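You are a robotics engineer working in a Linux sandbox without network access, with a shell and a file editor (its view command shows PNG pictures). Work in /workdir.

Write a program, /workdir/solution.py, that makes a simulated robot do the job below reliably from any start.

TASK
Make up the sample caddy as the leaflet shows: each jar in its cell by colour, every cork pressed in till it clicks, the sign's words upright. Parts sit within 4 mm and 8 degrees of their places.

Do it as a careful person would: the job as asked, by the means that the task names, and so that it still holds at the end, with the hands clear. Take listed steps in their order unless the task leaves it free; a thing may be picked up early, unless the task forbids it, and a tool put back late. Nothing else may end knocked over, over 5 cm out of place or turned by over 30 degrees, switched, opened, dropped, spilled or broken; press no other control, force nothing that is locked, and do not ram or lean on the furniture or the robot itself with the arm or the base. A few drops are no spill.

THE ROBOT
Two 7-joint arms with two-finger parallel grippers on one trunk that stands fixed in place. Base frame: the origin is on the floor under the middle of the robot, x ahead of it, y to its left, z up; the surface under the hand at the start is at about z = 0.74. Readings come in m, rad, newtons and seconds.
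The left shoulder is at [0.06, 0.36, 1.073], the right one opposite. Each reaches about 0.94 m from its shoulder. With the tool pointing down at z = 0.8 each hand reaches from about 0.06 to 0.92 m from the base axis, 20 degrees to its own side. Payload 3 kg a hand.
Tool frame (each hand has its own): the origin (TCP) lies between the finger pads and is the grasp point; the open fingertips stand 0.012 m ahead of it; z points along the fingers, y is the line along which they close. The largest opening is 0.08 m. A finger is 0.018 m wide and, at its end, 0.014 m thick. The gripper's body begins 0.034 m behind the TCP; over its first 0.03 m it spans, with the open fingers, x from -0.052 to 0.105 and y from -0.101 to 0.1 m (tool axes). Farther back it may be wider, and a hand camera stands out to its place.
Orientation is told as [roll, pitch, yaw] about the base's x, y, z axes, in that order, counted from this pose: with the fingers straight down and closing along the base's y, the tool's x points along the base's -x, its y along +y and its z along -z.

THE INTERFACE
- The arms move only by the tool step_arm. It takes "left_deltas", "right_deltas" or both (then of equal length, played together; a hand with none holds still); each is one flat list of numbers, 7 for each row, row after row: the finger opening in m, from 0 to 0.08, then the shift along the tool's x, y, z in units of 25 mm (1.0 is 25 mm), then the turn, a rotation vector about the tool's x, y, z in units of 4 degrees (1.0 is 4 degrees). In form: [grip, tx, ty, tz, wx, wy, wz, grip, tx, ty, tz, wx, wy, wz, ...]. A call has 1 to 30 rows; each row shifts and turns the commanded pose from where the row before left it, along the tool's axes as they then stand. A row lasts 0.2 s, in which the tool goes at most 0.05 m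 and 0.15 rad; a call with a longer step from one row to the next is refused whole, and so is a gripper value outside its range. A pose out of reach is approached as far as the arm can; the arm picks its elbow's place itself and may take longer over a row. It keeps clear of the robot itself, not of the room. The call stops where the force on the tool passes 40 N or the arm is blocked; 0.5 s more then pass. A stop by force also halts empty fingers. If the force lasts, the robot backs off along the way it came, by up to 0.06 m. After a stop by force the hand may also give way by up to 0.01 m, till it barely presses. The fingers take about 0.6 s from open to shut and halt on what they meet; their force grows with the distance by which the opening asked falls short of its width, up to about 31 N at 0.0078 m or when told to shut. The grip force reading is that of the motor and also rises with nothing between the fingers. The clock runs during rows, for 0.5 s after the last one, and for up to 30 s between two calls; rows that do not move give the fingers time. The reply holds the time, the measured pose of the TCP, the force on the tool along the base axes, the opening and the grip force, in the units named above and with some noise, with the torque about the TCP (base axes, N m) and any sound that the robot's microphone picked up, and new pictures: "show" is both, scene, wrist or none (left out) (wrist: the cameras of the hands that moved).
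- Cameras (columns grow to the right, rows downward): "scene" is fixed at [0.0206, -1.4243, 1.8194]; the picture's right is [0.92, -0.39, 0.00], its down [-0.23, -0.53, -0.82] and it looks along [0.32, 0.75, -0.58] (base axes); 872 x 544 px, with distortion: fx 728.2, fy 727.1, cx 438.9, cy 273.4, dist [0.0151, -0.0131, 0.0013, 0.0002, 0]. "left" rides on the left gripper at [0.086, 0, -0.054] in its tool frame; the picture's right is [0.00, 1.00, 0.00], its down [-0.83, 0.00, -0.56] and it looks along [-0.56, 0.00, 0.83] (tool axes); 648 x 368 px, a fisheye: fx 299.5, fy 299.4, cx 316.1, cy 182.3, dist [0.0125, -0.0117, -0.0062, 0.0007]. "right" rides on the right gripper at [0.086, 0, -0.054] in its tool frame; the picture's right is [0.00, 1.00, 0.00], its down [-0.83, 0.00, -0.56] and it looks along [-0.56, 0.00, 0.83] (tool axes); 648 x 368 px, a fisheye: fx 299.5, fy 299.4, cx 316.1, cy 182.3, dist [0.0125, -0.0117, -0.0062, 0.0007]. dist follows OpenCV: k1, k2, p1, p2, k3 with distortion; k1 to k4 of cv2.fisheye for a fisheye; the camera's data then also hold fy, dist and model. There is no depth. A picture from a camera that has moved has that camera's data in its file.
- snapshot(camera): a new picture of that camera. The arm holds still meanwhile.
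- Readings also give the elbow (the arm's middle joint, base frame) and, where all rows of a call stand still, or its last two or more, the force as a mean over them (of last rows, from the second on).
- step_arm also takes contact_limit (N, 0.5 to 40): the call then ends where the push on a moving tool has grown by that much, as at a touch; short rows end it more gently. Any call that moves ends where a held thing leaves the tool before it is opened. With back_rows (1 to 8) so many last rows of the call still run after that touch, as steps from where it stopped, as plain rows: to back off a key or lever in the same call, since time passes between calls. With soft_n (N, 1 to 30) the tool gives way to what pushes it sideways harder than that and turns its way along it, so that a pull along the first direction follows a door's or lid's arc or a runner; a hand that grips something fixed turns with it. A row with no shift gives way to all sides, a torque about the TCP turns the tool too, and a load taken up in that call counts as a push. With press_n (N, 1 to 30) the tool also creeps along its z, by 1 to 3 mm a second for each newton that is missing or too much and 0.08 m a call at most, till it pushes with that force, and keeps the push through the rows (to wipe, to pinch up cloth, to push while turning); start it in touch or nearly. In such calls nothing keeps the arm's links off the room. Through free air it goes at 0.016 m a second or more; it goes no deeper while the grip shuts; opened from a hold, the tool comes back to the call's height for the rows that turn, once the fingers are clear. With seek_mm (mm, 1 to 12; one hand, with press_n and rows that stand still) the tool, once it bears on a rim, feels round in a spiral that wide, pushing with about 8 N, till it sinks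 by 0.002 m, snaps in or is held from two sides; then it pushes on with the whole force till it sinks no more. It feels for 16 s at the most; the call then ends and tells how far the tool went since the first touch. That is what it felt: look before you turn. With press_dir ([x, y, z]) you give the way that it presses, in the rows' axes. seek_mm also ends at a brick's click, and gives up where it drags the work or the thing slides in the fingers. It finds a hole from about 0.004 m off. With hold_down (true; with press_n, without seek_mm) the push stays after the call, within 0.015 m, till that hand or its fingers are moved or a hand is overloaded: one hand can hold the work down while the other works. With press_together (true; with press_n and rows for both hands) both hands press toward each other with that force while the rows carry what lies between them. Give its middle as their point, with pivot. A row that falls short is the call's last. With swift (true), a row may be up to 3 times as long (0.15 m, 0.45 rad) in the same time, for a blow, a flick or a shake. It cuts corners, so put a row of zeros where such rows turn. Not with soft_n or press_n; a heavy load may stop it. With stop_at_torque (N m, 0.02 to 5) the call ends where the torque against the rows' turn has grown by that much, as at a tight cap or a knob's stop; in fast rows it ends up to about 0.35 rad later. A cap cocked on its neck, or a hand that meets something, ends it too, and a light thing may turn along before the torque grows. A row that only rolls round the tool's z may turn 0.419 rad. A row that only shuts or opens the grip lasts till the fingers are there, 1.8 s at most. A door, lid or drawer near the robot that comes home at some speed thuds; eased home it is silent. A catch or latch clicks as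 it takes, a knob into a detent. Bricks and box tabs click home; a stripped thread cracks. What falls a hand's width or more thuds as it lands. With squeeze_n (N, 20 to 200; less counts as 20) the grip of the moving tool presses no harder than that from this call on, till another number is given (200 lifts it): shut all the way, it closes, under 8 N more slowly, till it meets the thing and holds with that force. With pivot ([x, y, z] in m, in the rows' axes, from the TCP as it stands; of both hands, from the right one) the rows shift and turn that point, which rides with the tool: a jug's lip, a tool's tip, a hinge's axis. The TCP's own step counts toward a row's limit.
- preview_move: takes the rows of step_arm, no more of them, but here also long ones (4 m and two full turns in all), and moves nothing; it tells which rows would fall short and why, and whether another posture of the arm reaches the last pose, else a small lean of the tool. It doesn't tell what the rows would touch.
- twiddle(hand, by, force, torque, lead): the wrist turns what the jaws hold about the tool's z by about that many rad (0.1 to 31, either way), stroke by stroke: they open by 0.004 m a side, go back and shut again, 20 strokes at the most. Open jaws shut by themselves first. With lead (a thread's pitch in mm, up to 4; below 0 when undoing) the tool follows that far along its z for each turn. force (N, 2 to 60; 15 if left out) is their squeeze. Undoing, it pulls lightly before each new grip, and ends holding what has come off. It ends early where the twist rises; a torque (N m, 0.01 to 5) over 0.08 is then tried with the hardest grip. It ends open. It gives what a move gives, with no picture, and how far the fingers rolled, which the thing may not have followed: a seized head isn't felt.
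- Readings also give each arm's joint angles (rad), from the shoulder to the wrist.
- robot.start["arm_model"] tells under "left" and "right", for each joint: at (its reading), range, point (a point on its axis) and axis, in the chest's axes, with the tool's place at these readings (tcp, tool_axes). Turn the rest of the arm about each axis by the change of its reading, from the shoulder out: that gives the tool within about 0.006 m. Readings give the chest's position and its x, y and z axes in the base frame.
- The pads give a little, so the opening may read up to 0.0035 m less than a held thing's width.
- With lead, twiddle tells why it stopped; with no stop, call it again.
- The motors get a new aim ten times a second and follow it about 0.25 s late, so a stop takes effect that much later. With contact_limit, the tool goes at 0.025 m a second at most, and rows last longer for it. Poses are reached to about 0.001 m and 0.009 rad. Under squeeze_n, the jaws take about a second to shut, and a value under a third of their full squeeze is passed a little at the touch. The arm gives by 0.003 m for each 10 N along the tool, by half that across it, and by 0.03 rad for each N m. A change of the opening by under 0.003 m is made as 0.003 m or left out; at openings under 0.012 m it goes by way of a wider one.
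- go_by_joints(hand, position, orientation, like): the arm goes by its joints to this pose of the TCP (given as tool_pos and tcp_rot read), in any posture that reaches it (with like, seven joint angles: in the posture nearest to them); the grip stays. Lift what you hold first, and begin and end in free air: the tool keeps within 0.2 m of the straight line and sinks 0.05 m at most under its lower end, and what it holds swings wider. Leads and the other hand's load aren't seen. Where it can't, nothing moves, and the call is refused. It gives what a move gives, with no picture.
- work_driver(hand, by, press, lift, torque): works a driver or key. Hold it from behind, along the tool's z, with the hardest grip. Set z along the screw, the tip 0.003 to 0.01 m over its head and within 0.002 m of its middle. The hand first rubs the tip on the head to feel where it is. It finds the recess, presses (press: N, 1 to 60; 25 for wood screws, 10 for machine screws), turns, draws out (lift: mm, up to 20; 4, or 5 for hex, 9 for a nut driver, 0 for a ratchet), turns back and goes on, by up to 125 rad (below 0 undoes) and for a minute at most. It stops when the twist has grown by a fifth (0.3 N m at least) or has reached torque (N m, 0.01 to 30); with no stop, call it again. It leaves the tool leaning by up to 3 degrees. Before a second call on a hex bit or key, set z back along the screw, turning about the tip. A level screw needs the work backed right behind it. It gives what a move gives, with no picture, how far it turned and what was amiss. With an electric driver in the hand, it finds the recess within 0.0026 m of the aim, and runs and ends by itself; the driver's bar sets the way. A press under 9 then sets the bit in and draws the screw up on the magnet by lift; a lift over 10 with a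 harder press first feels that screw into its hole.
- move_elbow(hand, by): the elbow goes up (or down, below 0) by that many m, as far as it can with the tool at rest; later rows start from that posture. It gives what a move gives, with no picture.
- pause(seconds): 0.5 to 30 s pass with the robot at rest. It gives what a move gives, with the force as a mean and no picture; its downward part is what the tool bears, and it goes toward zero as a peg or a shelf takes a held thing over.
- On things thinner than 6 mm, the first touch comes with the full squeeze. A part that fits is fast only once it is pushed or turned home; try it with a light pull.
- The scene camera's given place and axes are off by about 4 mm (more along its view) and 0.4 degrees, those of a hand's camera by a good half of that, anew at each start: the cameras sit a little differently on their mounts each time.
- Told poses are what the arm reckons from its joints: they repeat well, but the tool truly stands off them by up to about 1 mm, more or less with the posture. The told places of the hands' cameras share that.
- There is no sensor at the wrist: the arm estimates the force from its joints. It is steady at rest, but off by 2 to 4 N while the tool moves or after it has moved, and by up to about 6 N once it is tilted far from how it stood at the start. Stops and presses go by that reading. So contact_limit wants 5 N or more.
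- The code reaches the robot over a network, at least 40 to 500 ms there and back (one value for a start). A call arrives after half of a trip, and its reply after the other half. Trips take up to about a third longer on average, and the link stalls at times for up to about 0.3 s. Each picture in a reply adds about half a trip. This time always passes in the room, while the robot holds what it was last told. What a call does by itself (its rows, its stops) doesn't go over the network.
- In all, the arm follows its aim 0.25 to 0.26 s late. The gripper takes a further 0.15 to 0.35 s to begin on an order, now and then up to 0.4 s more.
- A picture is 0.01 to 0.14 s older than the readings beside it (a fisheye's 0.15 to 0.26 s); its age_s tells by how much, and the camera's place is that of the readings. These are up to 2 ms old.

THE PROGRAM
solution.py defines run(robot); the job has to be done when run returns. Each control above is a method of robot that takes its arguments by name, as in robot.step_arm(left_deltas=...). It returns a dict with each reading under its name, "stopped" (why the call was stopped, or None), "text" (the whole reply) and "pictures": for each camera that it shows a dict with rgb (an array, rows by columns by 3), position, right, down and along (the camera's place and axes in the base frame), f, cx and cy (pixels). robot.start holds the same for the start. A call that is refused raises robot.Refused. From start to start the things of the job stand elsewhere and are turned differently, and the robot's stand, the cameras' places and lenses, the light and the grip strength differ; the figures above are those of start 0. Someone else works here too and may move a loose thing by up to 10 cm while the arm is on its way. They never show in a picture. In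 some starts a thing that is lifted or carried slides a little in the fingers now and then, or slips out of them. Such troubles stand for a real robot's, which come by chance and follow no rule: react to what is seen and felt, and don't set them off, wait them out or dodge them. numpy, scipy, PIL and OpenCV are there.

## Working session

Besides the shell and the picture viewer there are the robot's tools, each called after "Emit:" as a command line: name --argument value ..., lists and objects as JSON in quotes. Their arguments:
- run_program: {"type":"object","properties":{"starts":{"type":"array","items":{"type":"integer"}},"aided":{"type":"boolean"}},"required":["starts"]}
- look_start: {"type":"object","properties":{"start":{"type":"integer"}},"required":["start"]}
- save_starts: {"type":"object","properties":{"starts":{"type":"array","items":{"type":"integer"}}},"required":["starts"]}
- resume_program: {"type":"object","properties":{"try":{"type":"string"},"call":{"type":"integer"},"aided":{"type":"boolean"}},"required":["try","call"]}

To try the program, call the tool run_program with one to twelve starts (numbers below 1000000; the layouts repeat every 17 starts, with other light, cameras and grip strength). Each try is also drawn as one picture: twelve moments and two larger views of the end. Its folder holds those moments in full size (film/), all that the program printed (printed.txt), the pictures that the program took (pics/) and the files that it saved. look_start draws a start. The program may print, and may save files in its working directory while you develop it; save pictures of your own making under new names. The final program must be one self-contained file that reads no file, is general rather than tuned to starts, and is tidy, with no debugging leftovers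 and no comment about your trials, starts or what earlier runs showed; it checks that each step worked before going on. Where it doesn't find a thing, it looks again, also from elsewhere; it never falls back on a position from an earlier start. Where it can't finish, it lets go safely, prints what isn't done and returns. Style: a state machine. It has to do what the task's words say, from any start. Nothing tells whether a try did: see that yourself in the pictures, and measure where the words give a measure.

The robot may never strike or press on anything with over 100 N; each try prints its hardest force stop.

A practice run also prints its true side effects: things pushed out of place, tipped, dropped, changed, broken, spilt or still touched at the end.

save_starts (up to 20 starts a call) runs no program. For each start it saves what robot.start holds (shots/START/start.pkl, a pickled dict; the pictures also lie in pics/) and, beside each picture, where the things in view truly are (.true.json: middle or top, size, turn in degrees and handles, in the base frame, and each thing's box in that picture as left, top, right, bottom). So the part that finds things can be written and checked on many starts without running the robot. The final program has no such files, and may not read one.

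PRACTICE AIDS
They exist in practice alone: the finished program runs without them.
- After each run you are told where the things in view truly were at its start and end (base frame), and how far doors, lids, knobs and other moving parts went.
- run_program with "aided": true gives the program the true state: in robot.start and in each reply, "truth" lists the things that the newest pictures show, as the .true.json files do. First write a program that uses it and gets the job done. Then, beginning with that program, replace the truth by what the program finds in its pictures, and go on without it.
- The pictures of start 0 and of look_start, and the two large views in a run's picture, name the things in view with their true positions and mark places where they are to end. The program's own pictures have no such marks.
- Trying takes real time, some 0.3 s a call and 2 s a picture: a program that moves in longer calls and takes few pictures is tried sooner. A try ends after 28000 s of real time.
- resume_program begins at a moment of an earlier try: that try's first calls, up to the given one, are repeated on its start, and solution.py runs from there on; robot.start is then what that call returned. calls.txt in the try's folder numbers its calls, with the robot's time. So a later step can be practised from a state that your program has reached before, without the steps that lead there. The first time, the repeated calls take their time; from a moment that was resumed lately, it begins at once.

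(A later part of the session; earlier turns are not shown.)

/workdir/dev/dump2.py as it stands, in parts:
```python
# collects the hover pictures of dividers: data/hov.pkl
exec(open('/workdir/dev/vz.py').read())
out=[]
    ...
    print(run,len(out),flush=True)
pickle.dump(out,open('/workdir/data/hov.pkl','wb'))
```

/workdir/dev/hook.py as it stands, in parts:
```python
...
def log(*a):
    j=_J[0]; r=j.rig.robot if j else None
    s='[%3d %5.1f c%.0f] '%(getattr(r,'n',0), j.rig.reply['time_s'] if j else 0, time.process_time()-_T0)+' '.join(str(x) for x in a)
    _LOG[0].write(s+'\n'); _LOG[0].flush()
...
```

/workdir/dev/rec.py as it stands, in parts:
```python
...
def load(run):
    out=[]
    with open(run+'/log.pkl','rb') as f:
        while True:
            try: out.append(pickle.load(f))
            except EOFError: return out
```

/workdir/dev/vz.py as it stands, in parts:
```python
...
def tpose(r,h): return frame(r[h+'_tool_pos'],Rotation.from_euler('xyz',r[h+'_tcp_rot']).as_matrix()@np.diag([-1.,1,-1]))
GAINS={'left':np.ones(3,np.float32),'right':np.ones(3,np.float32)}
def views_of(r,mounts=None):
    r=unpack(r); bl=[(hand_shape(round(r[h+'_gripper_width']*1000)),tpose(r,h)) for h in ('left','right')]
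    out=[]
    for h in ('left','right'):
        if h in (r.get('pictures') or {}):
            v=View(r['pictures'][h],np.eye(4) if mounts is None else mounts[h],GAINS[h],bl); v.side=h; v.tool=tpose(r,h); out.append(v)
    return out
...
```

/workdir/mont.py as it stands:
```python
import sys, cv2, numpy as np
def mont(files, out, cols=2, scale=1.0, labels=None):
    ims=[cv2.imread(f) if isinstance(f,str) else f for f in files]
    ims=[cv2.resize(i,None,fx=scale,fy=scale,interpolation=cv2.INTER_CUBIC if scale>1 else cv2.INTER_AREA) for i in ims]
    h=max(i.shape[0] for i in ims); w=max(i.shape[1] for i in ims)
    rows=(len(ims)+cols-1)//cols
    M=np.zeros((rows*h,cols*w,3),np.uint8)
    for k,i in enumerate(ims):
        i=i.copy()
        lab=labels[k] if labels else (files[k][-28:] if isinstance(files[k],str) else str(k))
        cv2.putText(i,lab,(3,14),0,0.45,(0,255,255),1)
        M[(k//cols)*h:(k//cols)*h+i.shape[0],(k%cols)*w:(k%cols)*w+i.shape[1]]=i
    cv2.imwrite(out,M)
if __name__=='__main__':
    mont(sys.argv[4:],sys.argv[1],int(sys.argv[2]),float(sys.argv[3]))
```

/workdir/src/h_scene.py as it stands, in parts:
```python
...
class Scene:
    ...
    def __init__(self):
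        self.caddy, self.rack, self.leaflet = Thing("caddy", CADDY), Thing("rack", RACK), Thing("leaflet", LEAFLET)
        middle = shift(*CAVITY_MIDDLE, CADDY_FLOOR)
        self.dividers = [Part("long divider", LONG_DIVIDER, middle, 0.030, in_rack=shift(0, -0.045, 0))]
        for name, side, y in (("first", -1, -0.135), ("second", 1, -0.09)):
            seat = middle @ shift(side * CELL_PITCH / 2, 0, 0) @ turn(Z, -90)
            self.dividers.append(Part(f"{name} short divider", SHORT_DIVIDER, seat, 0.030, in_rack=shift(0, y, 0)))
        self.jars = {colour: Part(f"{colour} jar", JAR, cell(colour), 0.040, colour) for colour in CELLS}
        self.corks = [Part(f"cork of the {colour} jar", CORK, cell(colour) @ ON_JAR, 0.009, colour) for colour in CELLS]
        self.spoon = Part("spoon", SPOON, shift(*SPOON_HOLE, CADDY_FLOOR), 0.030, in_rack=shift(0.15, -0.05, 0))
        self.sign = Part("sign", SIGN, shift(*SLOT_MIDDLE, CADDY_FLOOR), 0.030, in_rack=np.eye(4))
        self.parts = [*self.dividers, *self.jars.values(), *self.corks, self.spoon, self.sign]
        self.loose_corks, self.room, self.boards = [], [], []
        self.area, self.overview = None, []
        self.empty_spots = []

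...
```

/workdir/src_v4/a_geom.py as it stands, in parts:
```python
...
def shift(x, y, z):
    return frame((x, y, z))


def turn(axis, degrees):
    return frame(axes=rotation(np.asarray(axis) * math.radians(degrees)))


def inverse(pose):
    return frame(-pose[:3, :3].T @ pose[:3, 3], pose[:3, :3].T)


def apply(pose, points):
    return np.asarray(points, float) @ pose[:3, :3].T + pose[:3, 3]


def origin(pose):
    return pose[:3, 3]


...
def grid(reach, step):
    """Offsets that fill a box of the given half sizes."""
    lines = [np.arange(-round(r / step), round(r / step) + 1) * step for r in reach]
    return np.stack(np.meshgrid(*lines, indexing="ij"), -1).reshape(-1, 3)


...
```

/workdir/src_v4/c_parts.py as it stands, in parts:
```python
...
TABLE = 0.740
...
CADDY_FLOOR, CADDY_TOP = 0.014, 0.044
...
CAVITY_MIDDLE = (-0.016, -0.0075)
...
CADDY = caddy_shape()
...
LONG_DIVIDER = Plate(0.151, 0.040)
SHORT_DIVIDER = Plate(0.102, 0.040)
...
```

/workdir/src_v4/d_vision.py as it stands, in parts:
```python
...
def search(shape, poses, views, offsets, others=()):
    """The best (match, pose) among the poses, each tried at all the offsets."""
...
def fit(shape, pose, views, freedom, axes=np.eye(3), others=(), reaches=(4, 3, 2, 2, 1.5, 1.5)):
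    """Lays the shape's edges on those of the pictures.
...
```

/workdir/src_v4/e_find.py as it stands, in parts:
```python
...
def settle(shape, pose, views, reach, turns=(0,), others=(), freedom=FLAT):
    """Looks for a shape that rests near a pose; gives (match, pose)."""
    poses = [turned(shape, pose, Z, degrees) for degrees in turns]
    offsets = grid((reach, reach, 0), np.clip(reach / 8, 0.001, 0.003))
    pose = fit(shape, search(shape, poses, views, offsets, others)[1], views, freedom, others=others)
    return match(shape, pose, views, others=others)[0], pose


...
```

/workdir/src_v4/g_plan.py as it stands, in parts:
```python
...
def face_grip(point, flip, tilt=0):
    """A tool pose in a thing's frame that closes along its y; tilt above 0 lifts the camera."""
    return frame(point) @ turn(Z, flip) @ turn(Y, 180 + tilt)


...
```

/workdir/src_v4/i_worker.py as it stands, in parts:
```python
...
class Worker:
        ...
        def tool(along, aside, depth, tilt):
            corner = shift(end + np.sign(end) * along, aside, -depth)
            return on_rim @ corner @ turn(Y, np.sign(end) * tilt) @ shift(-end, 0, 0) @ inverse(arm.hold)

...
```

```bash
cd /workdir; cat > dev/t41.py <<'EOF'
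exec(open('/workdir/dev/vz.py').read())
H=pickle.load(open('/workdir/data/hov.pkl','rb'))
def tp(t,z): return shift(t['centre'][0],t['centre'][1],z)@turn(Z,t['yaw'])
rows=[]
for h in H:
    if 'short' not in h['name'] or not h['first']: continue
    GAINS.update(h['gains']); v=[v for v in views_of(h['r'],h['M']) if v.side=='right'][0]
    T=h['tr'][0][1]; cad=[t for t in T if 'caddy' in t['name']][0]
    C=tp(cad,TABLE); tool=v.tool
    ds=[t for t in T if t['name']=='short divider' and t['centre'][2]>.8]
    if not ds: continue
    # mean true hold over several calls
    hs=[]
    for P,TT in h['tr']:
        dd=[t for t in TT if t['name']=='short divider' and np.linalg.norm(np.subtract(t['centre'],origin(P)))<.03]
        if dd: hs.append(apply(inverse(P),dd[0]['centre']))
    hc=np.mean(hs,0)
    hold0=inverse(face_grip((0,0,0.037),180)); D0=tool@hold0
    v.blockers=v.blockers+[(SHORT_DIVIDER,D0)]
    others=[(LONG_DIVIDER,C@shift(*CAVITY_MIDDLE,CADDY_FLOOR))]
    s,C1=settle(CADDY,C,[v],0.008,(-2,0,2),others)
    C2=fit(CADDY,C1,[v],np.array([.002]*3+[.3,.3,1]),others=others)
    C3=fit(CADDY,C1,[v],np.array([.002]*3+[.01,.01,1]),others=others)
    ax=tool[:3,:3]
    def ref(fr):
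        return fit(SHORT_DIVIDER,search(SHORT_DIVIDER,[D0],[v],grid((fr[0]*1.5,.002,0),.0005)@ax.T,others)[1],[v],np.array(fr),ax,others)
    D1=ref((.003,.001,.0001,.3,.01,.3)); D2=ref((.003,.001,.0006,.3,.3,.3))
    e=lambda P,Q:(origin(P)-origin(Q))@ax*1000
    ed=lambda D:(apply(inverse(tool)@D,SHORT_DIVIDER.centre)-hc)*1000
    row=[*e(C1,C)[:2],*e(C2,C),*e(C3,C),hc[0]*1000,ed(D0)[2],*ed(D1)[:2],*ed(D2)]
    rows.append(row)
    print(h['run'][:3],h['run'][9:],h['name'][:3],'flat %.1f %.1f | 6d %.1f %.1f %.1f | 4d %.1f %.1f %.1f | hold %.1f z %.1f | D1 %.1f %.1f | D2 %.1f %.1f %.1f'%tuple(row),h['seek'])
R=np.array(rows); print(R.mean(0),R.std(0))
for n,i in (('flat',0),('6d',2),('4d',5)):
    for m,j in (('D1',10),('D2',12)): print(n,m,(R[:,j]-R[:,i]).mean(),(R[:,j]-R[:,i]).std(),abs(R[:,j]-R[:,i]).max())
EOF
python3 dev/t41.py
```

```text
014 34 fir flat 0.7 0.3 | 6d 0.6 0.2 0.2 | 4d 0.6 0.2 0.2 | hold 0.5 z 0.4 | D1 0.2 0.8 | D2 0.2 0.8 0.3 None
014 34 sec flat 0.1 0.4 | 6d 0.1 0.4 -0.1 | 4d 0.2 0.4 -0.2 | hold 1.3 z -0.6 | D1 0.5 1.0 | D2 0.5 1.0 -0.6 None
014 35 fir flat -0.5 0.4 | 6d -0.6 0.4 -0.0 | 4d -0.5 0.4 -0.0 | hold 0.8 z -0.7 | D1 -1.0 0.8 | D2 -1.0 0.8 -0.8 None
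014 35 sec flat -0.8 -0.2 | 6d -1.0 -0.2 0.0 | 4d -0.8 -0.2 -0.0 | hold -0.3 z 0.8 | D1 -1.9 0.7 | D2 -1.9 0.7 0.8 None
014 38 fir flat 0.8 -0.6 | 6d 0.8 -0.6 0.1 | 4d 0.8 -0.6 0.1 | hold 1.2 z -0.4 | D1 -0.4 0.0 | D2 -0.4 0.0 -0.4 [0.0, 0.0008, 0.0001]
014 38 sec flat 0.1 -0.7 | 6d 0.2 -0.7 -0.1 | 4d 0.2 -0.7 -0.2 | hold 1.1 z 0.6 | D1 0.3 -0.2 | D2 0.4 -0.2 0.6 None
014 40 fir flat 0.5 1.4 | 6d 0.5 1.4 0.3 | 4d 0.4 1.4 0.4 | hold 1.2 z 0.7 | D1 -1.9 0.8 | D2 -1.8 0.8 0.7 [0.004, 0.0007, -0.0105]
014 40 sec flat -0.4 1.1 | 6d -0.3 1.1 0.0 | 4d -0.4 1.1 -0.0 | hold 2.0 z 0.5 | D1 -1.4 0.9 | D2 -1.6 0.9 0.6 None
014 41 fir flat 0.0 0.1 | 6d -0.5 -0.0 0.9 | 4d -0.3 -0.0 0.8 | hold 2.2 z 0.5 | D1 -0.9 0.7 | D2 -0.8 0.7 0.4 [-0.0004, -0.0005, 0.0001]
014 41 sec flat -0.0 0.8 | 6d -0.1 0.8 0.2 | 4d -0.1 0.8 0.2 | hold 2.8 z 0.5 | D1 -1.1 0.8 | D2 -1.0 0.8 0.4 [0.0021, -0.0008, -0.0115]
014 42 fir flat -1.1 -0.2 | 6d -1.3 -0.3 0.3 | 4d -1.2 -0.2 0.3 | hold 0.7 z 0.9 | D1 -1.7 0.7 | D2 -2.2 0.7 0.9 None
014 42 sec flat -2.1 -0.7 | 6d -2.3 -0.7 -0.0 | 4d -2.0 -0.7 -0.1 | hold 1.2 z -0.5 | D1 -1.0 0.2 | D2 -1.0 0.2 -0.5 None
014 44 fir flat 0.8 -0.2 | 6d 1.1 -0.2 -0.7 | 4d 1.1 -0.2 -0.6 | hold 0.2 z -0.5 | D1 -0.4 0.1 | D2 -0.4 0.1 -0.5 None
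014 44 sec flat 1.6 -0.2 | 6d 1.1 -0.3 0.9 | 4d 1.2 -0.3 0.8 | hold -0.8 z -0.3 | D1 -0.7 -0.6 | D2 -0.7 -0.6 -0.3 [0.0019, -0.0009, -0.0125]
014 45 fir flat 2.2 -1.1 | 6d 2.1 -1.2 0.3 | 4d 2.1 -1.2 0.4 | hold -1.3 z -1.3 | D1 2.6 -1.0 | D2 2.5 -1.0 -1.3 [-0.0006, -0.0021, 0.0002]
014 46 fir flat -0.8 -0.4 | 6d -0.8 -0.4 0.1 | 4d -0.8 -0.4 0.1 | hold -0.7 z 0.7 | D1 -2.5 -0.0 | D2 -2.5 -0.0 0.6 None
014 46 sec flat -1.1 -0.7 | 6d -1.3 -0.7 0.3 | 4d -1.2 -0.7 0.3 | hold -1.0 z 0.9 | D1 -2.1 -0.3 | D2 -2.3 -0.3 0.9 None
014 47 fir flat 0.3 1.1 | 6d 0.3 1.1 -0.1 | 4d 0.4 1.1 -0.1 | hold 2.3 z -3.5 | D1 0.8 0.9 | D2 0.8 0.9 -3.5 None
014 47 sec flat 0.2 1.2 | 6d 0.3 1.3 -0.2 | 4d 0.3 1.3 -0.3 | hold 1.7 z -0.7 | D1 -0.2 0.8 | D2 -0.2 0.8 -0.8 None
014 48 fir flat -0.7 -0.3 | 6d -0.8 -0.4 0.5 | 4d -0.9 -0.4 0.5 | hold 0.4 z -1.3 | D1 -1.6 0.2 | D2 -1.6 0.2 -1.3 None
014 48 sec flat -1.0 0.1 | 6d -1.0 0.0 0.1 | 4d -1.0 0.0 0.1 | hold 0.4 z 0.6 | D1 -2.6 0.1 | D2 -2.6 0.1 0.6 None
014 49 fir flat 2.8 -1.8 | 6d 2.6 -1.8 0.3 | 4d 2.7 -1.8 0.2 | hold -1.1 z 0.3 | D1 1.8 -1.1 | D2 1.7 -1.1 0.4 [0.001, 0.0016, 0.0001]
014 49 sec flat 1.9 -1.8 | 6d 1.8 -1.8 0.0 | 4d 1.9 -1.8 -0.0 | hold -0.5 z -0.4 | D1 2.2 -1.5 | D2 2.1 -1.5 -0.3 None
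015 51 fir flat 1.0 1.5 | 6d 1.0 1.5 0.1 | 4d 1.0 1.5 0.1 | hold 0.2 z 0.0 | D1 0.4 1.2 | D2 0.5 1.2 -0.1 None
015 51 sec flat 1.0 1.4 | 6d 0.9 1.4 0.1 | 4d 1.0 1.4 0.1 | hold 2.1 z 1.2 | D1 -0.1 1.0 | D2 0.0 1.0 1.1 [-0.0022, -0.0032, -0.0001]
015 52 fir flat 3.0 0.2 | 6d 2.7 -0.3 0.9 | 4d 2.7 -0.3 1.0 | hold 2.0 z 0.7 | D1 -0.0 0.0 | D2 -0.0 0.0 0.6 [0.0037, -0.0004, -0.0094]
015 52 sec flat 0.8 0.0 | 6d 0.8 0.0 -0.2 | 4d 0.9 0.0 -0.2 | hold 0.2 z -0.5 | D1 1.6 -0.2 | D2 1.6 -0.2 -0.5 [0.0005, -0.0002, -0.0118]
015 55 fir flat -0.5 1.0 | 6d -0.6 1.0 0.3 | 4d -0.6 1.0 0.3 | hold 1.4 z 0.9 | D1 -2.2 1.5 | D2 -2.2 1.5 0.8 None
015 55 sec flat -0.3 1.1 | 6d -0.3 1.1 -0.2 | 4d -0.2 1.1 -0.3 | hold 0.9 z -0.0 | D1 -0.5 1.3 | D2 -0.5 1.3 0.0 None
015 56 fir flat -0.7 0.4 | 6d -0.8 0.3 0.3 | 4d -0.8 0.3 0.3 | hold -0.4 z -0.1 | D1 -0.9 -0.4 | D2 -0.8 -0.4 -0.2 [-0.0032, 0.0006, -0.0047]
015 56 sec flat -0.4 -0.6 | 6d -0.4 -0.6 0.2 | 4d -0.5 -0.6 0.1 | hold -0.0 z 1.2 | D1 -1.1 -0.2 | D2 -1.1 -0.2 1.1 [0.0005, -0.0026, 0.0002]
015 57 fir flat 2.6 0.1 | 6d 2.1 -0.1 1.1 | 4d 2.1 -0.1 1.1 | hold -0.3 z 0.4 | D1 0.4 0.1 | D2 0.5 0.1 0.4 [0.0038, 0.0004, -0.0086]
015 57 sec flat 1.7 0.2 | 6d 1.7 0.2 -0.1 | 4d 1.8 0.2 -0.2 | hold -0.8 z 0.5 | D1 0.4 0.5 | D2 0.5 0.5 0.4 None
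015 58 fir flat 0.3 0.6 | 6d 0.1 0.5 0.4 | 4d 0.2 0.5 0.4 | hold 1.5 z 1.0 | D1 -0.7 0.8 | D2 -0.8 0.8 1.1 None
015 58 sec flat 0.5 0.4 | 6d 0.5 0.5 -0.2 | 4d 0.6 0.5 -0.2 | hold 1.1 z -1.1 | D1 0.1 0.3 | D2 0.1 0.3 -1.1 [-0.0024, -0.0005, -0.0074]
015 60 fir flat -0.7 0.8 | 6d -0.8 0.8 0.1 | 4d -0.8 0.8 0.1 | hold 0.8 z 0.5 | D1 -1.0 0.7 | D2 -0.9 0.7 0.3 [0.0002, -0.0015, 0.0001]
015 60 sec flat -1.3 0.0 | 6d -1.3 -0.0 0.1 | 4d -1.3 0.0 0.0 | hold 0.6 z 0.2 | D1 -1.3 0.8 | D2 -1.2 0.8 0.1 None
015 61 fir flat 1.5 -1.4 | 6d 1.6 -1.4 -0.0 | 4d 1.5 -1.4 -0.0 | hold -1.0 z -0.8 | D1 1.6 -1.4 | D2 1.7 -1.4 -0.9 None
015 61 sec flat 1.6 -1.5 | 6d 1.5 -1.6 0.3 | 4d 1.4 -1.6 0.3 | hold -1.4 z 0.1 | D1 -0.2 -1.3 | D2 -0.2 -1.3 0.1 [-0.0003, 0.0008, -0.0146]
015 62 fir flat -0.4 1.1 | 6d -0.5 1.0 0.2 | 4d -0.5 1.0 0.3 | hold 2.0 z 0.7 | D1 -0.6 1.5 | D2 -0.5 1.5 0.6 [-0.0007, -0.0002, 0.0001]
015 62 sec flat 0.3 1.2 | 6d -0.0 0.9 1.0 | 4d -0.1 1.0 1.0 | hold 2.3 z -1.7 | D1 -0.5 1.9 | D2 -0.5 1.9 -1.7 [0.0036, -0.0003, -0.0095]
015 64 fir flat 0.7 -1.8 | 6d 0.7 -1.8 -0.2 | 4d 0.8 -1.8 -0.2 | hold -0.6 z -1.0 | D1 1.5 -1.4 | D2 1.5 -1.4 -1.0 [-0.0019, -0.0021, 0.0002]
015 64 sec flat 1.0 -1.5 | 6d 0.8 -1.5 0.3 | 4d 0.9 -1.4 0.2 | hold -1.5 z 0.1 | D1 1.3 -1.5 | D2 1.3 -1.5 0.1 [-0.0001, -0.0025, 0.0002]
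015 65 fir flat -1.1 0.8 | 6d -1.1 0.8 0.1 | 4d -1.1 0.8 0.1 | hold 1.2 z -0.4 | D1 -1.5 0.7 | D2 -1.5 0.7 -0.4 None
015 65 sec flat -1.2 0.2 | 6d -1.2 0.1 -0.0 | 4d -1.2 0.2 -0.0 | hold 1.2 z 0.2 | D1 -2.4 0.4 | D2 -2.3 0.4 0.1 None
015 66 fir flat 0.2 -0.8 | 6d 0.2 -0.8 0.0 | 4d 0.2 -0.8 0.1 | hold -1.2 z 1.2 | D1 -1.9 0.2 | D2 -1.9 0.2 1.0 [-0.0009, -0.0019, 0.0002]
015 66 sec flat -0.2 -0.7 | 6d -0.2 -0.7 -0.0 | 4d -0.2 -0.7 -0.0 | hold 0.3 z -1.3 | D1 -0.1 -0.2 | D2 0.0 -0.2 -1.4 [-0.0002, -0.0014, 0.0002]
[ 0.2769  0.0121  0.19   -0.0297  0.1673  0.2141 -0.0214  0.1548  0.527  -0.0158 -0.4414  0.2304 -0.4348  0.2289 -0.052 ] [1.1424 0.9146 1.1238 0.9077 0.3451 1.1084 0.9111 0.3503 1.1452 0.905  1.277  0.8326 1.2823 0.8332 0.8867]
flat D1 -0.7183767423872852 0.9075061085389999 3.0522260847292153
flat D2 -0.7117798393789406 0.9073064258396684 3.0190250037055684
6d D1 -0.6314587745119746 0.8716696756917114 2.6952703183864086
6d D2 -0.6248618715036298 0.8694521060344725 2.6620692373627617
4d D1 -0.6555167966188991 0.841324081181813 2.6928331378068266
4d D2 -0.6489198936105541 0.840156736053305 2.6596320567831797
```

```bash
cd /workdir; grep -n "" runs/015_start64/log.txt | awk -F'[][]' '{n=$2+0; if(n>=176 && n<=200) print}' | cut -c1-190 | grep -v "settle" | head -60; echo ...;  awk -F'[][]' '{n=$2+0; if(n>=286 && n<=312) print}' runs/015_start64/log.txt | cut -c1-170 | grep -v "settle" | head -90
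```

```text
361:[176 396.2 c21]   play l 1   [377.0 -114.9 813.7] err [-0.6 -0.2 0.1] [-0.41 -0.16 -0.23] w 41.2 F [-1.1, 0.5, 0.9] j3 0.3 
362:[177 397.2 c21]   play l 2   [376.8 -115.0 863.8] err [-0.8 -0.3 0.2] [-0.46 -0.20 -0.34] w 41.2 F [0.0, -0.4, 0.1] j3 0.3 
363:[177 397.2 c21] == press purple jar
364:[177 397.2 c21] == check purple jar
365:[178 399.3 c21]   play l 4 L  [383.2 -118.2 881.6] err [-0.0 0.2 0.1] [-0.40 -0.04 0.12] w 80.0 F [-0.5, 0.6, -1.1] j3 0.3 
367:[178 399.3 c21]   see_caddy  | vs truth [1.0 0.9 0.0] tilt 0 yaw -90.0
369:[178 399.3 c21] == find cork of the red jar
370:[178 399.3 c21]   > pass_sign
371:[179 403.4 c21]   play l 15   [469.4 370.9 1018.9] err [-0.6 0.9 -1.1] [-0.29 -0.30 0.18] w 80.0 F [0.7, 0.6, 0.6] j3 -0.2 
372:[180 406.7 c21]   play r 13   [460.4 -28.4 1007.6] err [0.4 0.7 -0.1] [-0.15 0.10 -0.33] w 2.5 F [0.7, -0.9, -1.5] j3 0.4  | vs truth [-0.5 3.6 -4.7] tilt 0 yaw -90.0
373:[181 410.6 c22]   play l 11 L  [389.5 38.0 1067.8] err [-0.9 0.9 -0.0] [-0.23 0.19 0.11] w 29.9 F [1.1, -0.4, 0.3] j3 0.0 
374:[182 412.0 c22]   play l 3   [462.2 77.6 1096.7] err [-0.9 0.8 0.1] [-0.18 0.02 -0.42] w 29.9 F [-0.6, -0.3, -0.1] j3 -0.1 
375:[183 413.0 c22]   play l 2   [462.4 42.3 1036.2] err [-0.2 0.6 0.1] [-0.06 -0.08 -0.25] w 29.9 F [-0.8, 0.8, 0.5] j3 -0.1 
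376:[184 414.8 c22]   play l 4  {'contact_limit': 9} [461.7 27.0 1010.7] err [-0.6 0.4 0.6] [-0.06 -0.08 -0.25] w 29.9 F [-0.3, 0.3, 1.0] j3 -0.1 
377:[185 416.1 c22]   play l 1   [461.5 26.9 1010.4] err [-0.8 0.3 0.3] [-0.06 -0.03 -0.10] w 2.5 F [-0.8, 0.1, 0.8] j3 -0.1 
378:[186 417.1 c22]   play r 1   [460.8 -28.4 1007.5] err [0.8 0.7 -0.2] [-0.21 0.10 -0.16] w 30.5 F [1.4, -2.3, -1.5] j3 0.4 
379:[187 418.1 c22]   play r 2   [461.0 -58.8 1059.1] err [1.0 0.1 -0.7] [-0.21 0.10 -0.16] w 30.5 F [2.0, -1.3, -2.6] j3 0.4 
380:[187 418.1 c22]   < pass_sign 
381:[188 421.1 c22]   play l 11   [470.0 370.9 1018.9] err [0.0 0.9 -1.1] [-0.16 0.04 0.07] w 2.5 F [-0.4, 0.8, 0.1] j3 -0.2  | vs truth [-0.4 0.7 -0.3] tilt 30 yaw -60.0
382:[189 425.8 c22]   play r 16 L  [480.5 -19.7 959.3] err [0.5 0.3 -0.7] [-0.11 0.09 -0.21] w 80.0 F [1.0, 0.2, -0.8] j3 0.5 
383:[190 428.4 c22]   play r 8 L  [700.2 -20.5 958.7] err [0.2 -0.5 -1.3] [-0.11 0.20 -0.21] w 80.0 F [0.7, -1.7, -2.1] j3 0.3 
384:[191 431.6 c22]   play r 11 L  [739.0 -360.3 958.7] err [-1.0 -0.3 -1.3] [-0.11 0.09 -0.21] w 80.0 F [1.2, -1.3, -0.9] j3 0.3 
385:[192 434.4 c22]   play r 9 L  [479.2 -360.0 960.7] err [-0.8 0.0 0.7] [-0.11 0.09 -0.21] w 80.0 F [1.8, -1.1, -1.1] j3 0.3 
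386:[192 434.4 c29]     round 0.82 [485.8 186.1 740.1] tilt 0.0 yaw -0.0
387:[192 434.4 c30]     round 0.82 [486.5 -27.1 741.0] tilt 0.0 yaw 0.0
388:[192 434.4 c31]     round 0.74 [622.4 -318.2 748.0] tilt 0.1 yaw -0.0
389:[192 434.4 c32]     round 0.73 [869.9 -367.2 741.2] tilt 0.0 yaw -0.0
390:[192 434.4 c34]     round 0.65 [619.8 -247.3 748.6] tilt 0.0 yaw 0.0
391:[192 434.4 c34]     round 0.53 [828.3 -284.1 749.1] tilt 0.0 yaw 0.0
392:[192 434.4 c35]     round 0.42 [782.1 -250.4 740.0] tilt 0.0 yaw 0.0
393:[192 434.4 c36]     round 0.48 [894.1 -1.1 758.9] tilt 61.5 yaw 176.7
394:[192 434.4 c37]     round 0.51 [887.9 68.8 750.8] tilt 62.2 yaw -120.1
395:[192 434.4 c38]     round 0.36 [842.1 -244.3 748.6] tilt 62.0 yaw 120.3
396:[192 434.4 c38]     round 0.55 [347.6 -84.4 750.2] tilt 61.2 yaw -78.5
397:[192 434.4 c40]     round 0.41 [696.8 -50.4 761.8] tilt 180.0 yaw -180.0
398:[192 434.4 c40]     cork 0.82 [486.5 -27.1 741.0] tilt 0.0 yaw 0.0
399:[192 434.4 c40]     cork 0.82 [485.8 186.1 740.1] tilt 0.0 yaw -0.0
400:[192 434.4 c40]     cork 0.74 [622.4 -318.2 748.0] tilt 0.1 yaw -0.0
401:[192 434.4 c40]     cork 0.73 [869.9 -367.2 741.2] tilt 0.0 yaw -0.0
402:[192 434.4 c40]     cork 0.65 [619.8 -247.3 748.6] tilt 0.0 yaw 0.0
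403:[192 434.4 c40]     cork 0.53 [828.3 -284.1 749.1] tilt 0.0 yaw 0.0
404:[192 434.4 c40]     cork 0.36 [842.1 -244.3 748.6] tilt 62.0 yaw 120.3
405:[192 434.4 c40] == pick_cork cork of the red jar
406:[192 434.4 c40] == take cork of the red jar
407:[193 455.3 c40]   play r 12 L  [486.2 -27.4 821.2] err [-0.3 -0.2 -1.3] [-0.09 0.17 -0.01] w 80.0 F [1.8, -1.7, -0.4] j3 0.4 
408:[193 455.3 c40]     round 0.83 [488.6 -27.4 739.3] tilt 0.1 yaw -0.0
410:[193 455.3 c40]   see_round cork of the red jar True [488.0 -27.5 740.0] tilt 0.0 yaw -0.0  | vs truth [-1.0 -1.5 0.5] tilt 0 yaw 119.0
411:[194 457.0 c40]   play r 1   [487.5 -28.0 790.8] err [-0.5 -0.5 -0.7] [-0.06 0.16 -0.01] w 48.0 F [0.7, -2.2, -0.8] j3 0.4 
412:[195 458.9 c40]   play r 4  {'contact_limit': 9} [487.4 -27.9 760.3] err [-0.6 -0.4 -1.2] [-0.06 0.16 -0.01] w 48.0 F [1.2, -1.0, -1.4] j3 0.3 
413:[196 460.3 c40]   play r 1   [487.3 -27.8 760.4] err [-0.7 -0.3 -1.1] [-0.06 0.16 -0.01] w 0.0 F [1.2, -1.0, -1.5] j3 0.3 
414:[197 461.7 c40]   play r 1   [487.3 -27.8 760.4] err [-0.7 -0.3 -1.1] [-0.06 0.16 -0.01] w 47.6 F [1.2, -1.0, -1.5] j3 0.3 
415:[198 462.8 c40]   play r 2   [488.0 -28.3 821.2] err [-0.0 -0.8 -0.3] [-0.04 0.11 -0.01] w 47.6 F [0.6, -1.5, -1.8] j3 0.4 
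416:[198 462.8 c40] TROUBLE the cork of the red jar did not come between the fingers
417:[198 462.8 c40] == recover cork of the red jar
418:[199 465.4 c40]   play r 6  {'contact_limit': 25} [488.0 -27.4 870.9] err [-0.0 0.1 -0.6] [-0.06 0.16 -0.01] w 47.6 F [0.8, -1.1, -2.0] j3 0.5 
419:[199 465.4 c40] == find cork of the red jar
420:[200 467.9 c40]   play r 6 L  [451.7 -26.4 945.5] err [0.2 -0.3 -1.1] [-0.06 -0.11 -0.01] w 79.6 F [1.4, -2.2, -0.5] j3 0.5 
...
[286 631.5 c60]   play r 1   [375.6 -164.2 874.8] err [-0.8 -0.5 -0.2] [0.09 -0.07 -0.02] w 0.0 F [0.5, -1.3, -1.4] j3 0.3 
[287 633.9 c60]   play r 4  {'contact_limit': 6} [376.6 -164.4 840.5] err [0.2 -0.3 0.2] [0.09 -0.07 -0.02] w 0.0 F [1.0, -1.3, 0.4] j3 0.3 
[287 633.9 c60]     TEXT ['stopped in row 4 (right hand): TOUCH']
[288 636.1 c60]   play r 8  {'press_n': 30} [377.4 -163.8 839.2] err [1.0 0.3 -1.1] [0.13 -0.11 -0.02] w 0.0 F [-4.3, -4.8, 30.3] j3 0.3 
[288 636.1 c60]     TEXT ['heard: snap']
[289 637.2 c60]   play r 2   [374.9 -165.2 877.9] err [0.0 0.0 0.0] [0.09 -0.07 -0.02] w 0.0 F [1.3, -1.2, -1.4] j3 0.3 
[289 637.2 c60]   < tamp -0.0008000000000000229
[289 637.2 c60] == check cork of the orange jar
[290 639.5 c60]   play r 4 L  [384.1 -158.2 914.7] err [0.9 0.3 0.7] [0.07 -0.09 0.11] w 79.6 F [1.8, -0.8, -0.6] j3 0.3 
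[290 639.5 c60]   see_caddy  | vs truth [-0.4 -1.1 0.0] tilt 0 yaw -90.0
[290 639.5 c60] == pick_cork cork of the purple jar
[290 639.5 c63] == take cork of the purple jar
[291 647.0 c63]   play r 19 L  [570.6 -260.9 811.0] err [1.2 -0.1 0.6] [-0.07 0.17 -0.15] w 79.6 F [0.7, -0.7, -0.8] j3 0.2 
[291 647.0 c63]     round 0.13 [632.8 -307.0 764.7] tilt 91.9 yaw -19.3
[291 647.0 c63] TROUBLE the cork of the purple jar is not where it was
[291 647.0 c63] == recover cork of the purple jar
[292 649.9 c63]   play r 6  {'contact_limit': 25} [570.3 -260.2 861.6] err [0.9 0.6 1.2] [-0.07 0.17 -0.21] w 79.6 F [0.3, -1.8, -0.7] j3 0.2 
[292 649.9 c63] == find cork of the purple jar
[293 656.2 c63]   play r 27 L  [578.5 -272.7 947.0] err [1.4 0.2 0.4] [-0.13 0.22 0.02] w 79.6 F [1.1, -1.1, -1.8] j3 0.2 
[294 660.0 c63]   play r 14 L  [583.7 -319.4 947.1] err [0.9 0.2 0.5] [-0.16 -0.17 0.06] w 79.6 F [0.5, -1.7, -0.9] j3 0.2 
[294 660.0 c69]     round 0.30 [768.2 -281.0 756.8] tilt 63.0 yaw 158.1
[294 660.0 c69]     round 0.47 [385.1 -22.4 771.7] tilt 180.0 yaw 180.0
[294 660.0 c70]     round 0.48 [307.2 -79.8 750.4] tilt 62.1 yaw -20.2
[294 660.0 c70]     round 0.39 [445.8 -90.4 764.5] tilt 92.3 yaw -141.7
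[294 660.0 c71]     round 0.61 [854.3 -190.5 748.7] tilt 61.0 yaw 160.1
[294 660.0 c72]     round 0.42 [349.2 -243.6 765.1] tilt 91.8 yaw -81.9
[294 660.0 c73]     round 0.41 [835.3 -306.2 755.7] tilt 91.6 yaw -4.5
[294 660.0 c74]     round 0.57 [838.6 -144.7 747.8] tilt 0.0 yaw -0.0
[294 660.0 c74]     round 0.00 [853.5 -276.5 739.0] tilt 0.0 yaw 0.0
[294 660.0 c75]     round 0.43 [313.3 -157.9 763.9] tilt 180.0 yaw -180.0
[294 660.0 c75]     round 0.55 [339.2 -41.6 758.5] tilt 61.9 yaw -80.1
[294 660.0 c76]     round 0.56 [699.7 -42.8 748.4] tilt 62.0 yaw -120.9
[294 660.0 c76]     cork 0.48 [307.2 -79.8 750.4] tilt 62.1 yaw -20.2
[294 660.0 c76]     cork 0.47 [385.1 -22.4 771.7] tilt 180.0 yaw 180.0
[294 660.0 c76]     cork 0.43 [313.3 -157.9 763.9] tilt 180.0 yaw -180.0
[294 660.0 c76] == pick_cork cork of the purple jar
[294 660.0 c78] == take cork of the purple jar
[294 660.0 c81] == make_way cork of the purple jar
[295 681.1 c81]   play r 14 L  [825.5 -281.2 886.4] err [0.0 0.0 0.0] [0.09 -0.06 -0.01] w 79.6 F [0.8, -1.3, 0.1] j3 0.0 
[296 685.5 c81]   play r 17 L  [793.0 -267.7 884.3] err [0.0 0.6 -0.5] [0.07 -0.15 -0.05] w 79.6 F [0.6, -2.3, -1.1] j3 0.3 
[296 685.5 c81]     round 0.71 [827.4 -285.2 748.9] tilt 0.0 yaw -0.0
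[296 685.5 c81]   see_round cork of the purple jar True [827.7 -285.0 748.0] tilt 0.0 yaw -0.0 
[296 685.5 c88]   cramped lean 27>102 st 0.709 open 44 ends 0
[296 685.5 c95]   cramped lean 27>102 st 0.709 open 44 ends 0
[297 703.6 c95]   play r 13 L  [834.2 -314.3 824.5] err [-0.3 0.2 -0.1] [-0.12 -0.03 -0.01] w 79.6 F [1.7, -1.7, -0.2] j3 0.6 
[297 703.6 c95]     round 0.66 [826.7 -282.7 747.3] tilt 0.0 yaw -0.0
[297 703.6 c95]   see_round cork of the purple jar True [827.3 -283.5 748.0] tilt 0.0 yaw -0.0 
[298 705.2 c95]   play r 1   [831.4 -299.5 797.6] err [0.1 0.2 -0.2] [-0.12 -0.03 -0.12] w 43.6 F [0.9, -2.0, -1.7] j3 0.6 
[299 707.0 c95]   play r 4  {'contact_limit': 9} [829.9 -290.8 781.0] err [0.4 0.4 0.2] [-0.18 0.05 -0.02] w 43.6 F [1.1, -2.1, -1.0] j3 0.6 
[299 707.0 c95]     TEXT ['stopped in row 4 (right hand): TOUCH']
[300 707.8 c95]   play r 1   [830.0 -291.1 781.2] err [0.5 0.1 0.4] [-0.12 -0.03 -0.07] w 43.6 F [1.2, -2.0, -0.9] j3 0.6 
[301 708.8 c95]   play r 2   [835.1 -318.1 834.3] err [0.0 -0.3 0.0] [-0.08 0.01 -0.12] w 43.6 F [0.6, -1.6, -2.6] j3 0.6 
[301 708.8 c95] TROUBLE the cork of the purple jar did not come between the fingers
[301 708.8 c95] == recover cork of the purple jar
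[302 711.5 c95]   play r 6  {'contact_limit': 25} [835.1 -318.2 884.1] err [0.0 -0.4 -0.2] [-0.08 0.01 -0.01] w 43.6 F [0.8, -1.7, -1.6] j3 0.6 
[302 711.5 c95] == find cork of the purple jar
[303 718.1 c96]   play r 25 L  [796.7 -262.6 947.7] err [-0.4 0.3 1.1] [0.19 -0.13 -0.17] w 79.6 F [0.8, -2.0, -1.1] j3 0.0 
[304 721.9 c96]   play r 14 L  [801.4 -309.6 946.6] err [-0.3 0.1 0.0] [-0.16 0.16 -0.19] w 79.6 F [1.9, -1.1, -2.4] j3 0.2 
[304 721.9 c99]     round 0.64 [827.4 -284.5 747.7] tilt 0.0 yaw -0.0
[304 721.9 c99]     round 0.58 [799.8 -63.0 755.7] tilt 91.9 yaw -1.8
[304 721.9 c100]     round 0.59 [788.6 -270.9 758.6] tilt 95.5 yaw 0.7
[304 721.9 c101]     round 0.47 [754.7 -91.1 755.7] tilt 92.2 yaw 1.5
[304 721.9 c101]     round 0.48 [684.3 -53.4 749.4] tilt 61.9 yaw -38.7
[304 721.9 c101]     round 0.45 [698.1 -192.1 739.2] tilt 0.0 yaw -0.0
[304 721.9 c102]     round 0.48 [743.4 -194.9 761.8] tilt 180.0 yaw -180.0
[304 721.9 c103]     round 0.42 [744.7 -131.3 763.3] tilt 89.3 yaw 0.4
[304 721.9 c103]     round 0.41 [709.1 -148.0 763.3] tilt 89.9 yaw -167.8
[304 721.9 c104]     round 0.37 [545.6 -54.0 750.6] tilt 61.5 yaw -42.4
[304 721.9 c105]     round 0.30 [777.5 -171.8 758.0] tilt 92.7 yaw -2.7
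[304 721.9 c105]     round 0.38 [793.5 -187.4 757.5] tilt 60.1 yaw 0.2
[304 721.9 c105]     cork 0.64 [827.4 -284.5 747.7] tilt 0.0 yaw -0.0
[304 721.9 c105]     cork 0.58 [799.8 -63.0 755.7] tilt 91.9 yaw -1.8
[304 721.9 c105]     cork 0.47 [754.7 -91.1 755.7] tilt 92.2 yaw 1.5
[304 721.9 c105]     cork 0.45 [698.1 -192.1 739.2] tilt 0.0 yaw -0.0
[304 721.9 c105]     cork 0.37 [545.6 -54.0 750.6] tilt 61.5 yaw -42.4
[304 721.9 c105]     cork 0.30 [777.5 -171.8 758.0] tilt 92.7 yaw -2.7
[304 721.9 c105] == pick_cork cork of the purple jar
[304 721.9 c109] == take cork of the purple jar
[304 721.9 c111] == make_way cork of the purple jar
[305 741.2 c111]   play r 14 L  [823.5 -281.6 883.9] err [0.1 0.2 0.5] [0.05 -0.03 0.07] w 79.6 F [0.4, -1.9, -1.3] j3 -0.0 
[306 745.6 c111]   play r 17 L  [791.8 -268.7 883.4] err [-0.3 -0.0 -0.0] [-0.04 -0.11 -0.02] w 79.6 F [1.2, -0.8, -0.4] j3 0.3 
[306 745.6 c112]     round 0.69 [827.7 -284.6 748.5] tilt 0.0 yaw 0.0
[306 745.6 c112]   see_round cork of the purple jar True [827.9 -284.6 748.0] tilt 0.0 yaw -0.0 
[306 745.6 c119]   cramped None
[306 745.6 c119] TROUBLE the cork of the purple jar is out of reach
[306 745.6 c119] == recover cork of the purple jar
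[307 756.1 c119]   play r 6  {'contact_limit': 25} [792.0 -268.5 933.5] err [-0.1 0.2 0.1] [-0.04 -0.11 -0.02] w 79.6 F [1.1, -1.8, -1.6] j3 0.3 
[307 756.1 c119] == find cork of the purple jar
[308 760.5 c119]   play r 17 L  [797.7 -263.2 947.3] err [0.0 0.7 0.7] [0.09 -0.06 0.08] w 79.6 F [1.6, -2.0, -1.3] j3 0.0 
[309 764.3 c119]   play r 14 L  [802.2 -310.3 946.5] err [-0.1 0.4 -0.1] [-0.20 -0.12 0.18] w 79.6 F [0.9, -1.4, -0.3] j3 0.2 
```

```bash
cd /workdir; awk -F'[][]' '{n=$2+0; if(n>=338 && n<=346) print}' runs/015_start51/log.txt | cut -c1-200; grep "w 2\.[0-9]" runs/015_start51/log.txt | grep "play l" | cut -c1-200
```

```text
[338 747.4 c77]   play r 4  {'contact_limit': 6} [377.0 -111.5 840.8] err [0.4 -0.0 0.0] [0.09 -0.07 -0.21] w 0.0 F [-0.1, -0.9, 2.3] j3 0.3 
[338 747.4 c77]     TEXT ['stopped in row 4 (right hand): TOUCH']
[339 749.6 c77]   play r 8  {'press_n': 30} [377.9 -110.8 839.5] err [1.3 0.7 -1.3] [-0.05 -0.25 -0.21] w 0.0 F [-3.2, -7.1, 28.9] j3 0.3 
[339 749.6 c77]     TEXT ['heard: snap']
[340 750.6 c77]   play r 2   [376.7 -112.0 878.9] err [0.0 0.0 0.0] [0.13 -0.11 -0.21] w 0.0 F [0.7, 0.8, -0.1] j3 0.3 
[340 750.6 c77]   < tamp -0.0004999999999999449
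[340 750.6 c77] == check cork of the purple jar
[341 753.0 c77]   play r 4 L  [383.5 -105.0 914.0] err [0.1 0.9 0.0] [-0.00 0.00 -0.01] w 80.0 F [-0.5, -0.4, 1.0] j3 0.3 
[341 753.0 c77]     settle 0.77 [409.3 -176.7 740.0] tilt 0.0 yaw -88.9 moved [0.1 -0.3 0.0]
[341 753.0 c77]   see_caddy  | vs truth [-0.7 1.3 0.0] tilt 0 yaw -89.0
[341 753.0 c77]     settle 0.78 [376.2 -111.0 805.0] tilt 0.0 yaw -88.9 moved [-0.5 0.8 0.0]
[341 753.0 c77] == take spoon
[342 757.9 c77]   play r 17 L  [741.4 -539.4 966.5] err [0.0 0.7 0.3] [-0.23 -0.00 0.23] w 32.2 F [0.3, 0.2, 1.8] j3 -0.1 
[342 757.9 c78]     settle 0.79 [792.8 -389.5 748.0] tilt 0.0 yaw -88.6 moved [-0.2 -0.5 0.0]
[343 761.8 c78]   play r 15 L  [746.3 -539.9 902.8] err [-0.0 0.8 0.8] [-0.40 -0.01 0.14] w 32.2 F [0.3, -0.5, 1.3] j3 0.2 
[343 761.8 c78]     settle 0.73 [792.6 -389.4 748.0] tilt 0.0 yaw -88.6 moved [-0.1 0.1 0.0]
[344 763.1 c78] TROUBLE the sign has slipped out of the fingers
[344 763.1 c78] == recover spoon
[345 763.7 c78]   play r 6  {'contact_limit': 25} [746.4 -540.2 877.5] err [0.0 0.0 0.0] [0.00 0.00 0.00] w 32.2 F [0.0, 0.6, 2.1] j3 0.2 
[345 763.7 c78]     TEXT ['stopped in row 1 (left hand): the held thing left the tool;']
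[345 763.7 c78] == take spoon
[346 767.6 c78]   play r 15 L  [741.6 -540.6 966.0] err [0.2 -0.0 -0.2] [0.23 -0.11 -0.11] w 32.2 F [0.1, -1.5, 1.9] j3 -0.1 
[346 767.6 c78]     settle 0.81 [792.7 -389.2 748.0] tilt 0.0 yaw -88.3 moved [0.1 0.2 0.0]
[ 33  96.0 c12]   play l 1   [460.2 27.4 1005.4] err [-0.1 0.3 -0.8] [0.08 -0.20 -0.12] w 2.4 F [-3.1, 0.9, 1.6] j3 -0.1 
[ 36 101.0 c12]   play l 11   [470.8 370.9 1018.8] err [0.8 0.9 -1.2] [0.00 0.00 0.13] w 2.5 F [0.7, -0.5, -1.1] j3 -0.2  | vs truth [0.9 -2.0 -0.8] tilt 30 yaw -60.0
[100 234.8 c15]   play l 11   [460.8 31.1 1005.0] err [0.8 0.5 -1.3] [0.13 0.10 0.05] w 2.5 F [0.0, 0.9, 0.9] j3 -0.1  | vs truth [-0.3 -2.4 0.1] tilt 0 yaw -90.0
[197 428.2 c23]   play l 1   [461.5 22.2 1009.9] err [-0.3 0.7 0.5] [-0.08 0.21 -0.18] w 2.4 F [-3.9, 0.8, 1.5] j3 0.2 
[200 433.2 c23]   play l 11   [469.6 371.4 1020.1] err [-0.4 1.4 0.1] [0.00 0.00 0.01] w 2.5 F [0.2, -0.3, -1.1] j3 0.0  | vs truth [0.3 -0.9 -0.7] tilt 30 yaw -60.0
```

```bash
cd /workdir; cat > dev/t42.py <<'EOF'
exec(open('/workdir/dev/vz.py').read())
for run in sys.argv[1:]:
    out=[]; last=None
    with open('/workdir/runs/'+run+'/log.pkl','rb') as f:
        n=-1
        while True:
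            try: l=pickle.load(f)
            except EOFError: break
            r=l[2]
            if 'refused' in r: continue
            n+=1
            s=[t for t in r.get('truth',[]) if 'sign' in t['name']]
            if not s: continue
            for h in ('left','right'):
                P=tpose(r,h); c=apply(inverse(P),s[0]['centre'])*1000
                if .001<r[h+'_gripper_width']<.005 and np.linalg.norm(c)<90 and abs(c[1])<6:
                    if last is None or last[0]!=h or np.linalg.norm(c-last[1])>1.8:
                        out.append('%d t%.0f %s(%.0f,%.0f)'%(n,r['time_s'],h[0],c[0],c[2])); last=(h,c)
                    break
    print(run[4:],' '.join(out))
EOF
python3 dev/t42.py $(cd runs; ls -d 015_* 014_start{34,35,38,40,41,42,44,46,47,48})
```

```text
start34 26 t77 r(-1,58) 33 t91 l(0,56) 106 t241 r(1,54) 198 t424 l(0,56) 344 t782 r(2,54) 357 t823 l(1,58) 391 t940 r(-0,56) 407 t984 l(-0,57)
start35 26 t86 r(-1,57) 33 t102 l(-1,57) 104 t253 r(-1,52) 185 t422 l(0,56) 299 t695 r(3,54) 341 t794 l(-0,57)
start38 36 t104 r(-1,58) 43 t120 l(0,56) 112 t269 r(2,51) 230 t544 l(-0,56)
start40 27 t84 r(-0,59) 34 t100 l(-0,57) 156 t347 r(3,53) 270 t656 l(0,56)
start41 34 t100 r(-1,57) 44 t120 l(-0,56) 114 t273 r(3,50) 212 t467 l(-1,57) 382 t903 r(1,53) 395 t948 l(0,57) 423 t1048 r(4,52) 436 t1090 l(0,57) 461 t1180 r(3,51) 490 t1248 l(1,57)
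start42 36 t110 r(-2,58) 43 t126 l(0,56) 120 t290 r(1,54) 187 t436 r(3,53) 201 t464 l(-1,57)
start44 26 t80 r(-3,59) 33 t95 l(2,56) 36 t100 l(3,56) 102 t239 r(-3,56) 196 t453 l(-2,59) 386 t930 r(-2,57) 399 t974 l(-3,58) 427 t1072 r(-1,58) 443 t1118 l(-2,59) 468 t1204 r(-1,58) 481 t1246 l(-3,58) 498 t1313 l(-2,57) 516 t1350 l(-3,58)
start46 35 t108 r(-2,58) 42 t124 l(-0,58) 119 t298 r(2,51) 200 t468 l(0,57)
start47 27 t81 r(-1,58) 34 t96 l(0,57) 117 t258 r(3,53) 200 t429 l(-0,59)
start48 26 t89 r(0,58) 33 t105 l(2,57) 115 t294 r(2,55) 200 t475 l(-0,58) 302 t745 r(2,55) 315 t792 l(2,58) 338 t872 r(3,54) 351 t917 l(1,56) 359 t933 l(0,57) 408 t1080 r(1,54) 421 t1127 l(-0,58) 444 t1208 r(2,55) 457 t1254 l(1,57) 492 t1364 r(2,55) 505 t1409 l(1,57) 528 t1490 r(2,53) 544 t1539 l(1,57) 552 t1556 l(1,59) 571 t1623 r(2,53) 584 t1666 l(0,57) 595 t1697 l(-1,57) 607 t1724 l(-0,57)
start51 26 t82 r(-1,58) 33 t96 l(-1,56) 106 t246 r(2,51) 197 t428 l(-0,58)
start52 26 t86 r(-3,58) 33 t101 l(-2,58) 184 t382 r(1,56) 265 t543 l(-1,57)
start55 35 t104 r(-0,57) 42 t119 l(-1,57) 111 t257 r(3,51) 205 t444 l(-1,56)
start56 26 t85 r(0,56) 33 t101 l(-1,58) 133 t313 r(0,52) 214 t479 l(-0,57)
start57 27 t85 r(-1,58) 34 t99 l(0,57) 259 t524 r(1,53) 422 t929 r(2,52) 458 t1011 l(0,57)
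start58 34 t102 r(-1,57) 41 t117 l(2,56) 117 t283 r(2,54) 198 t444 l(2,57)
start60 34 t95 r(-1,57) 41 t109 l(0,57) 111 t251 r(2,55) 204 t434 l(0,55)
start61 26 t80 r(-1,58) 33 t94 l(-0,57) 103 t237 r(2,54) 188 t400 l(-1,57)
start62 34 t103 r(1,58) 41 t118 l(-1,56) 118 t281 r(3,51) 209 t466 l(0,56)
start64 27 t87 r(-2,58) 34 t102 l(-1,57) 104 t245 r(1,53) 185 t416 l(-2,57)
start65 26 t84 r(-1,57) 33 t99 l(0,55) 101 t230 r(-1,57) 186 t395 l(-0,57)
start66 34 t100 r(-1,57) 41 t115 l(0,57) 111 t261 r(3,55) 192 t421 l(-1,57)
```

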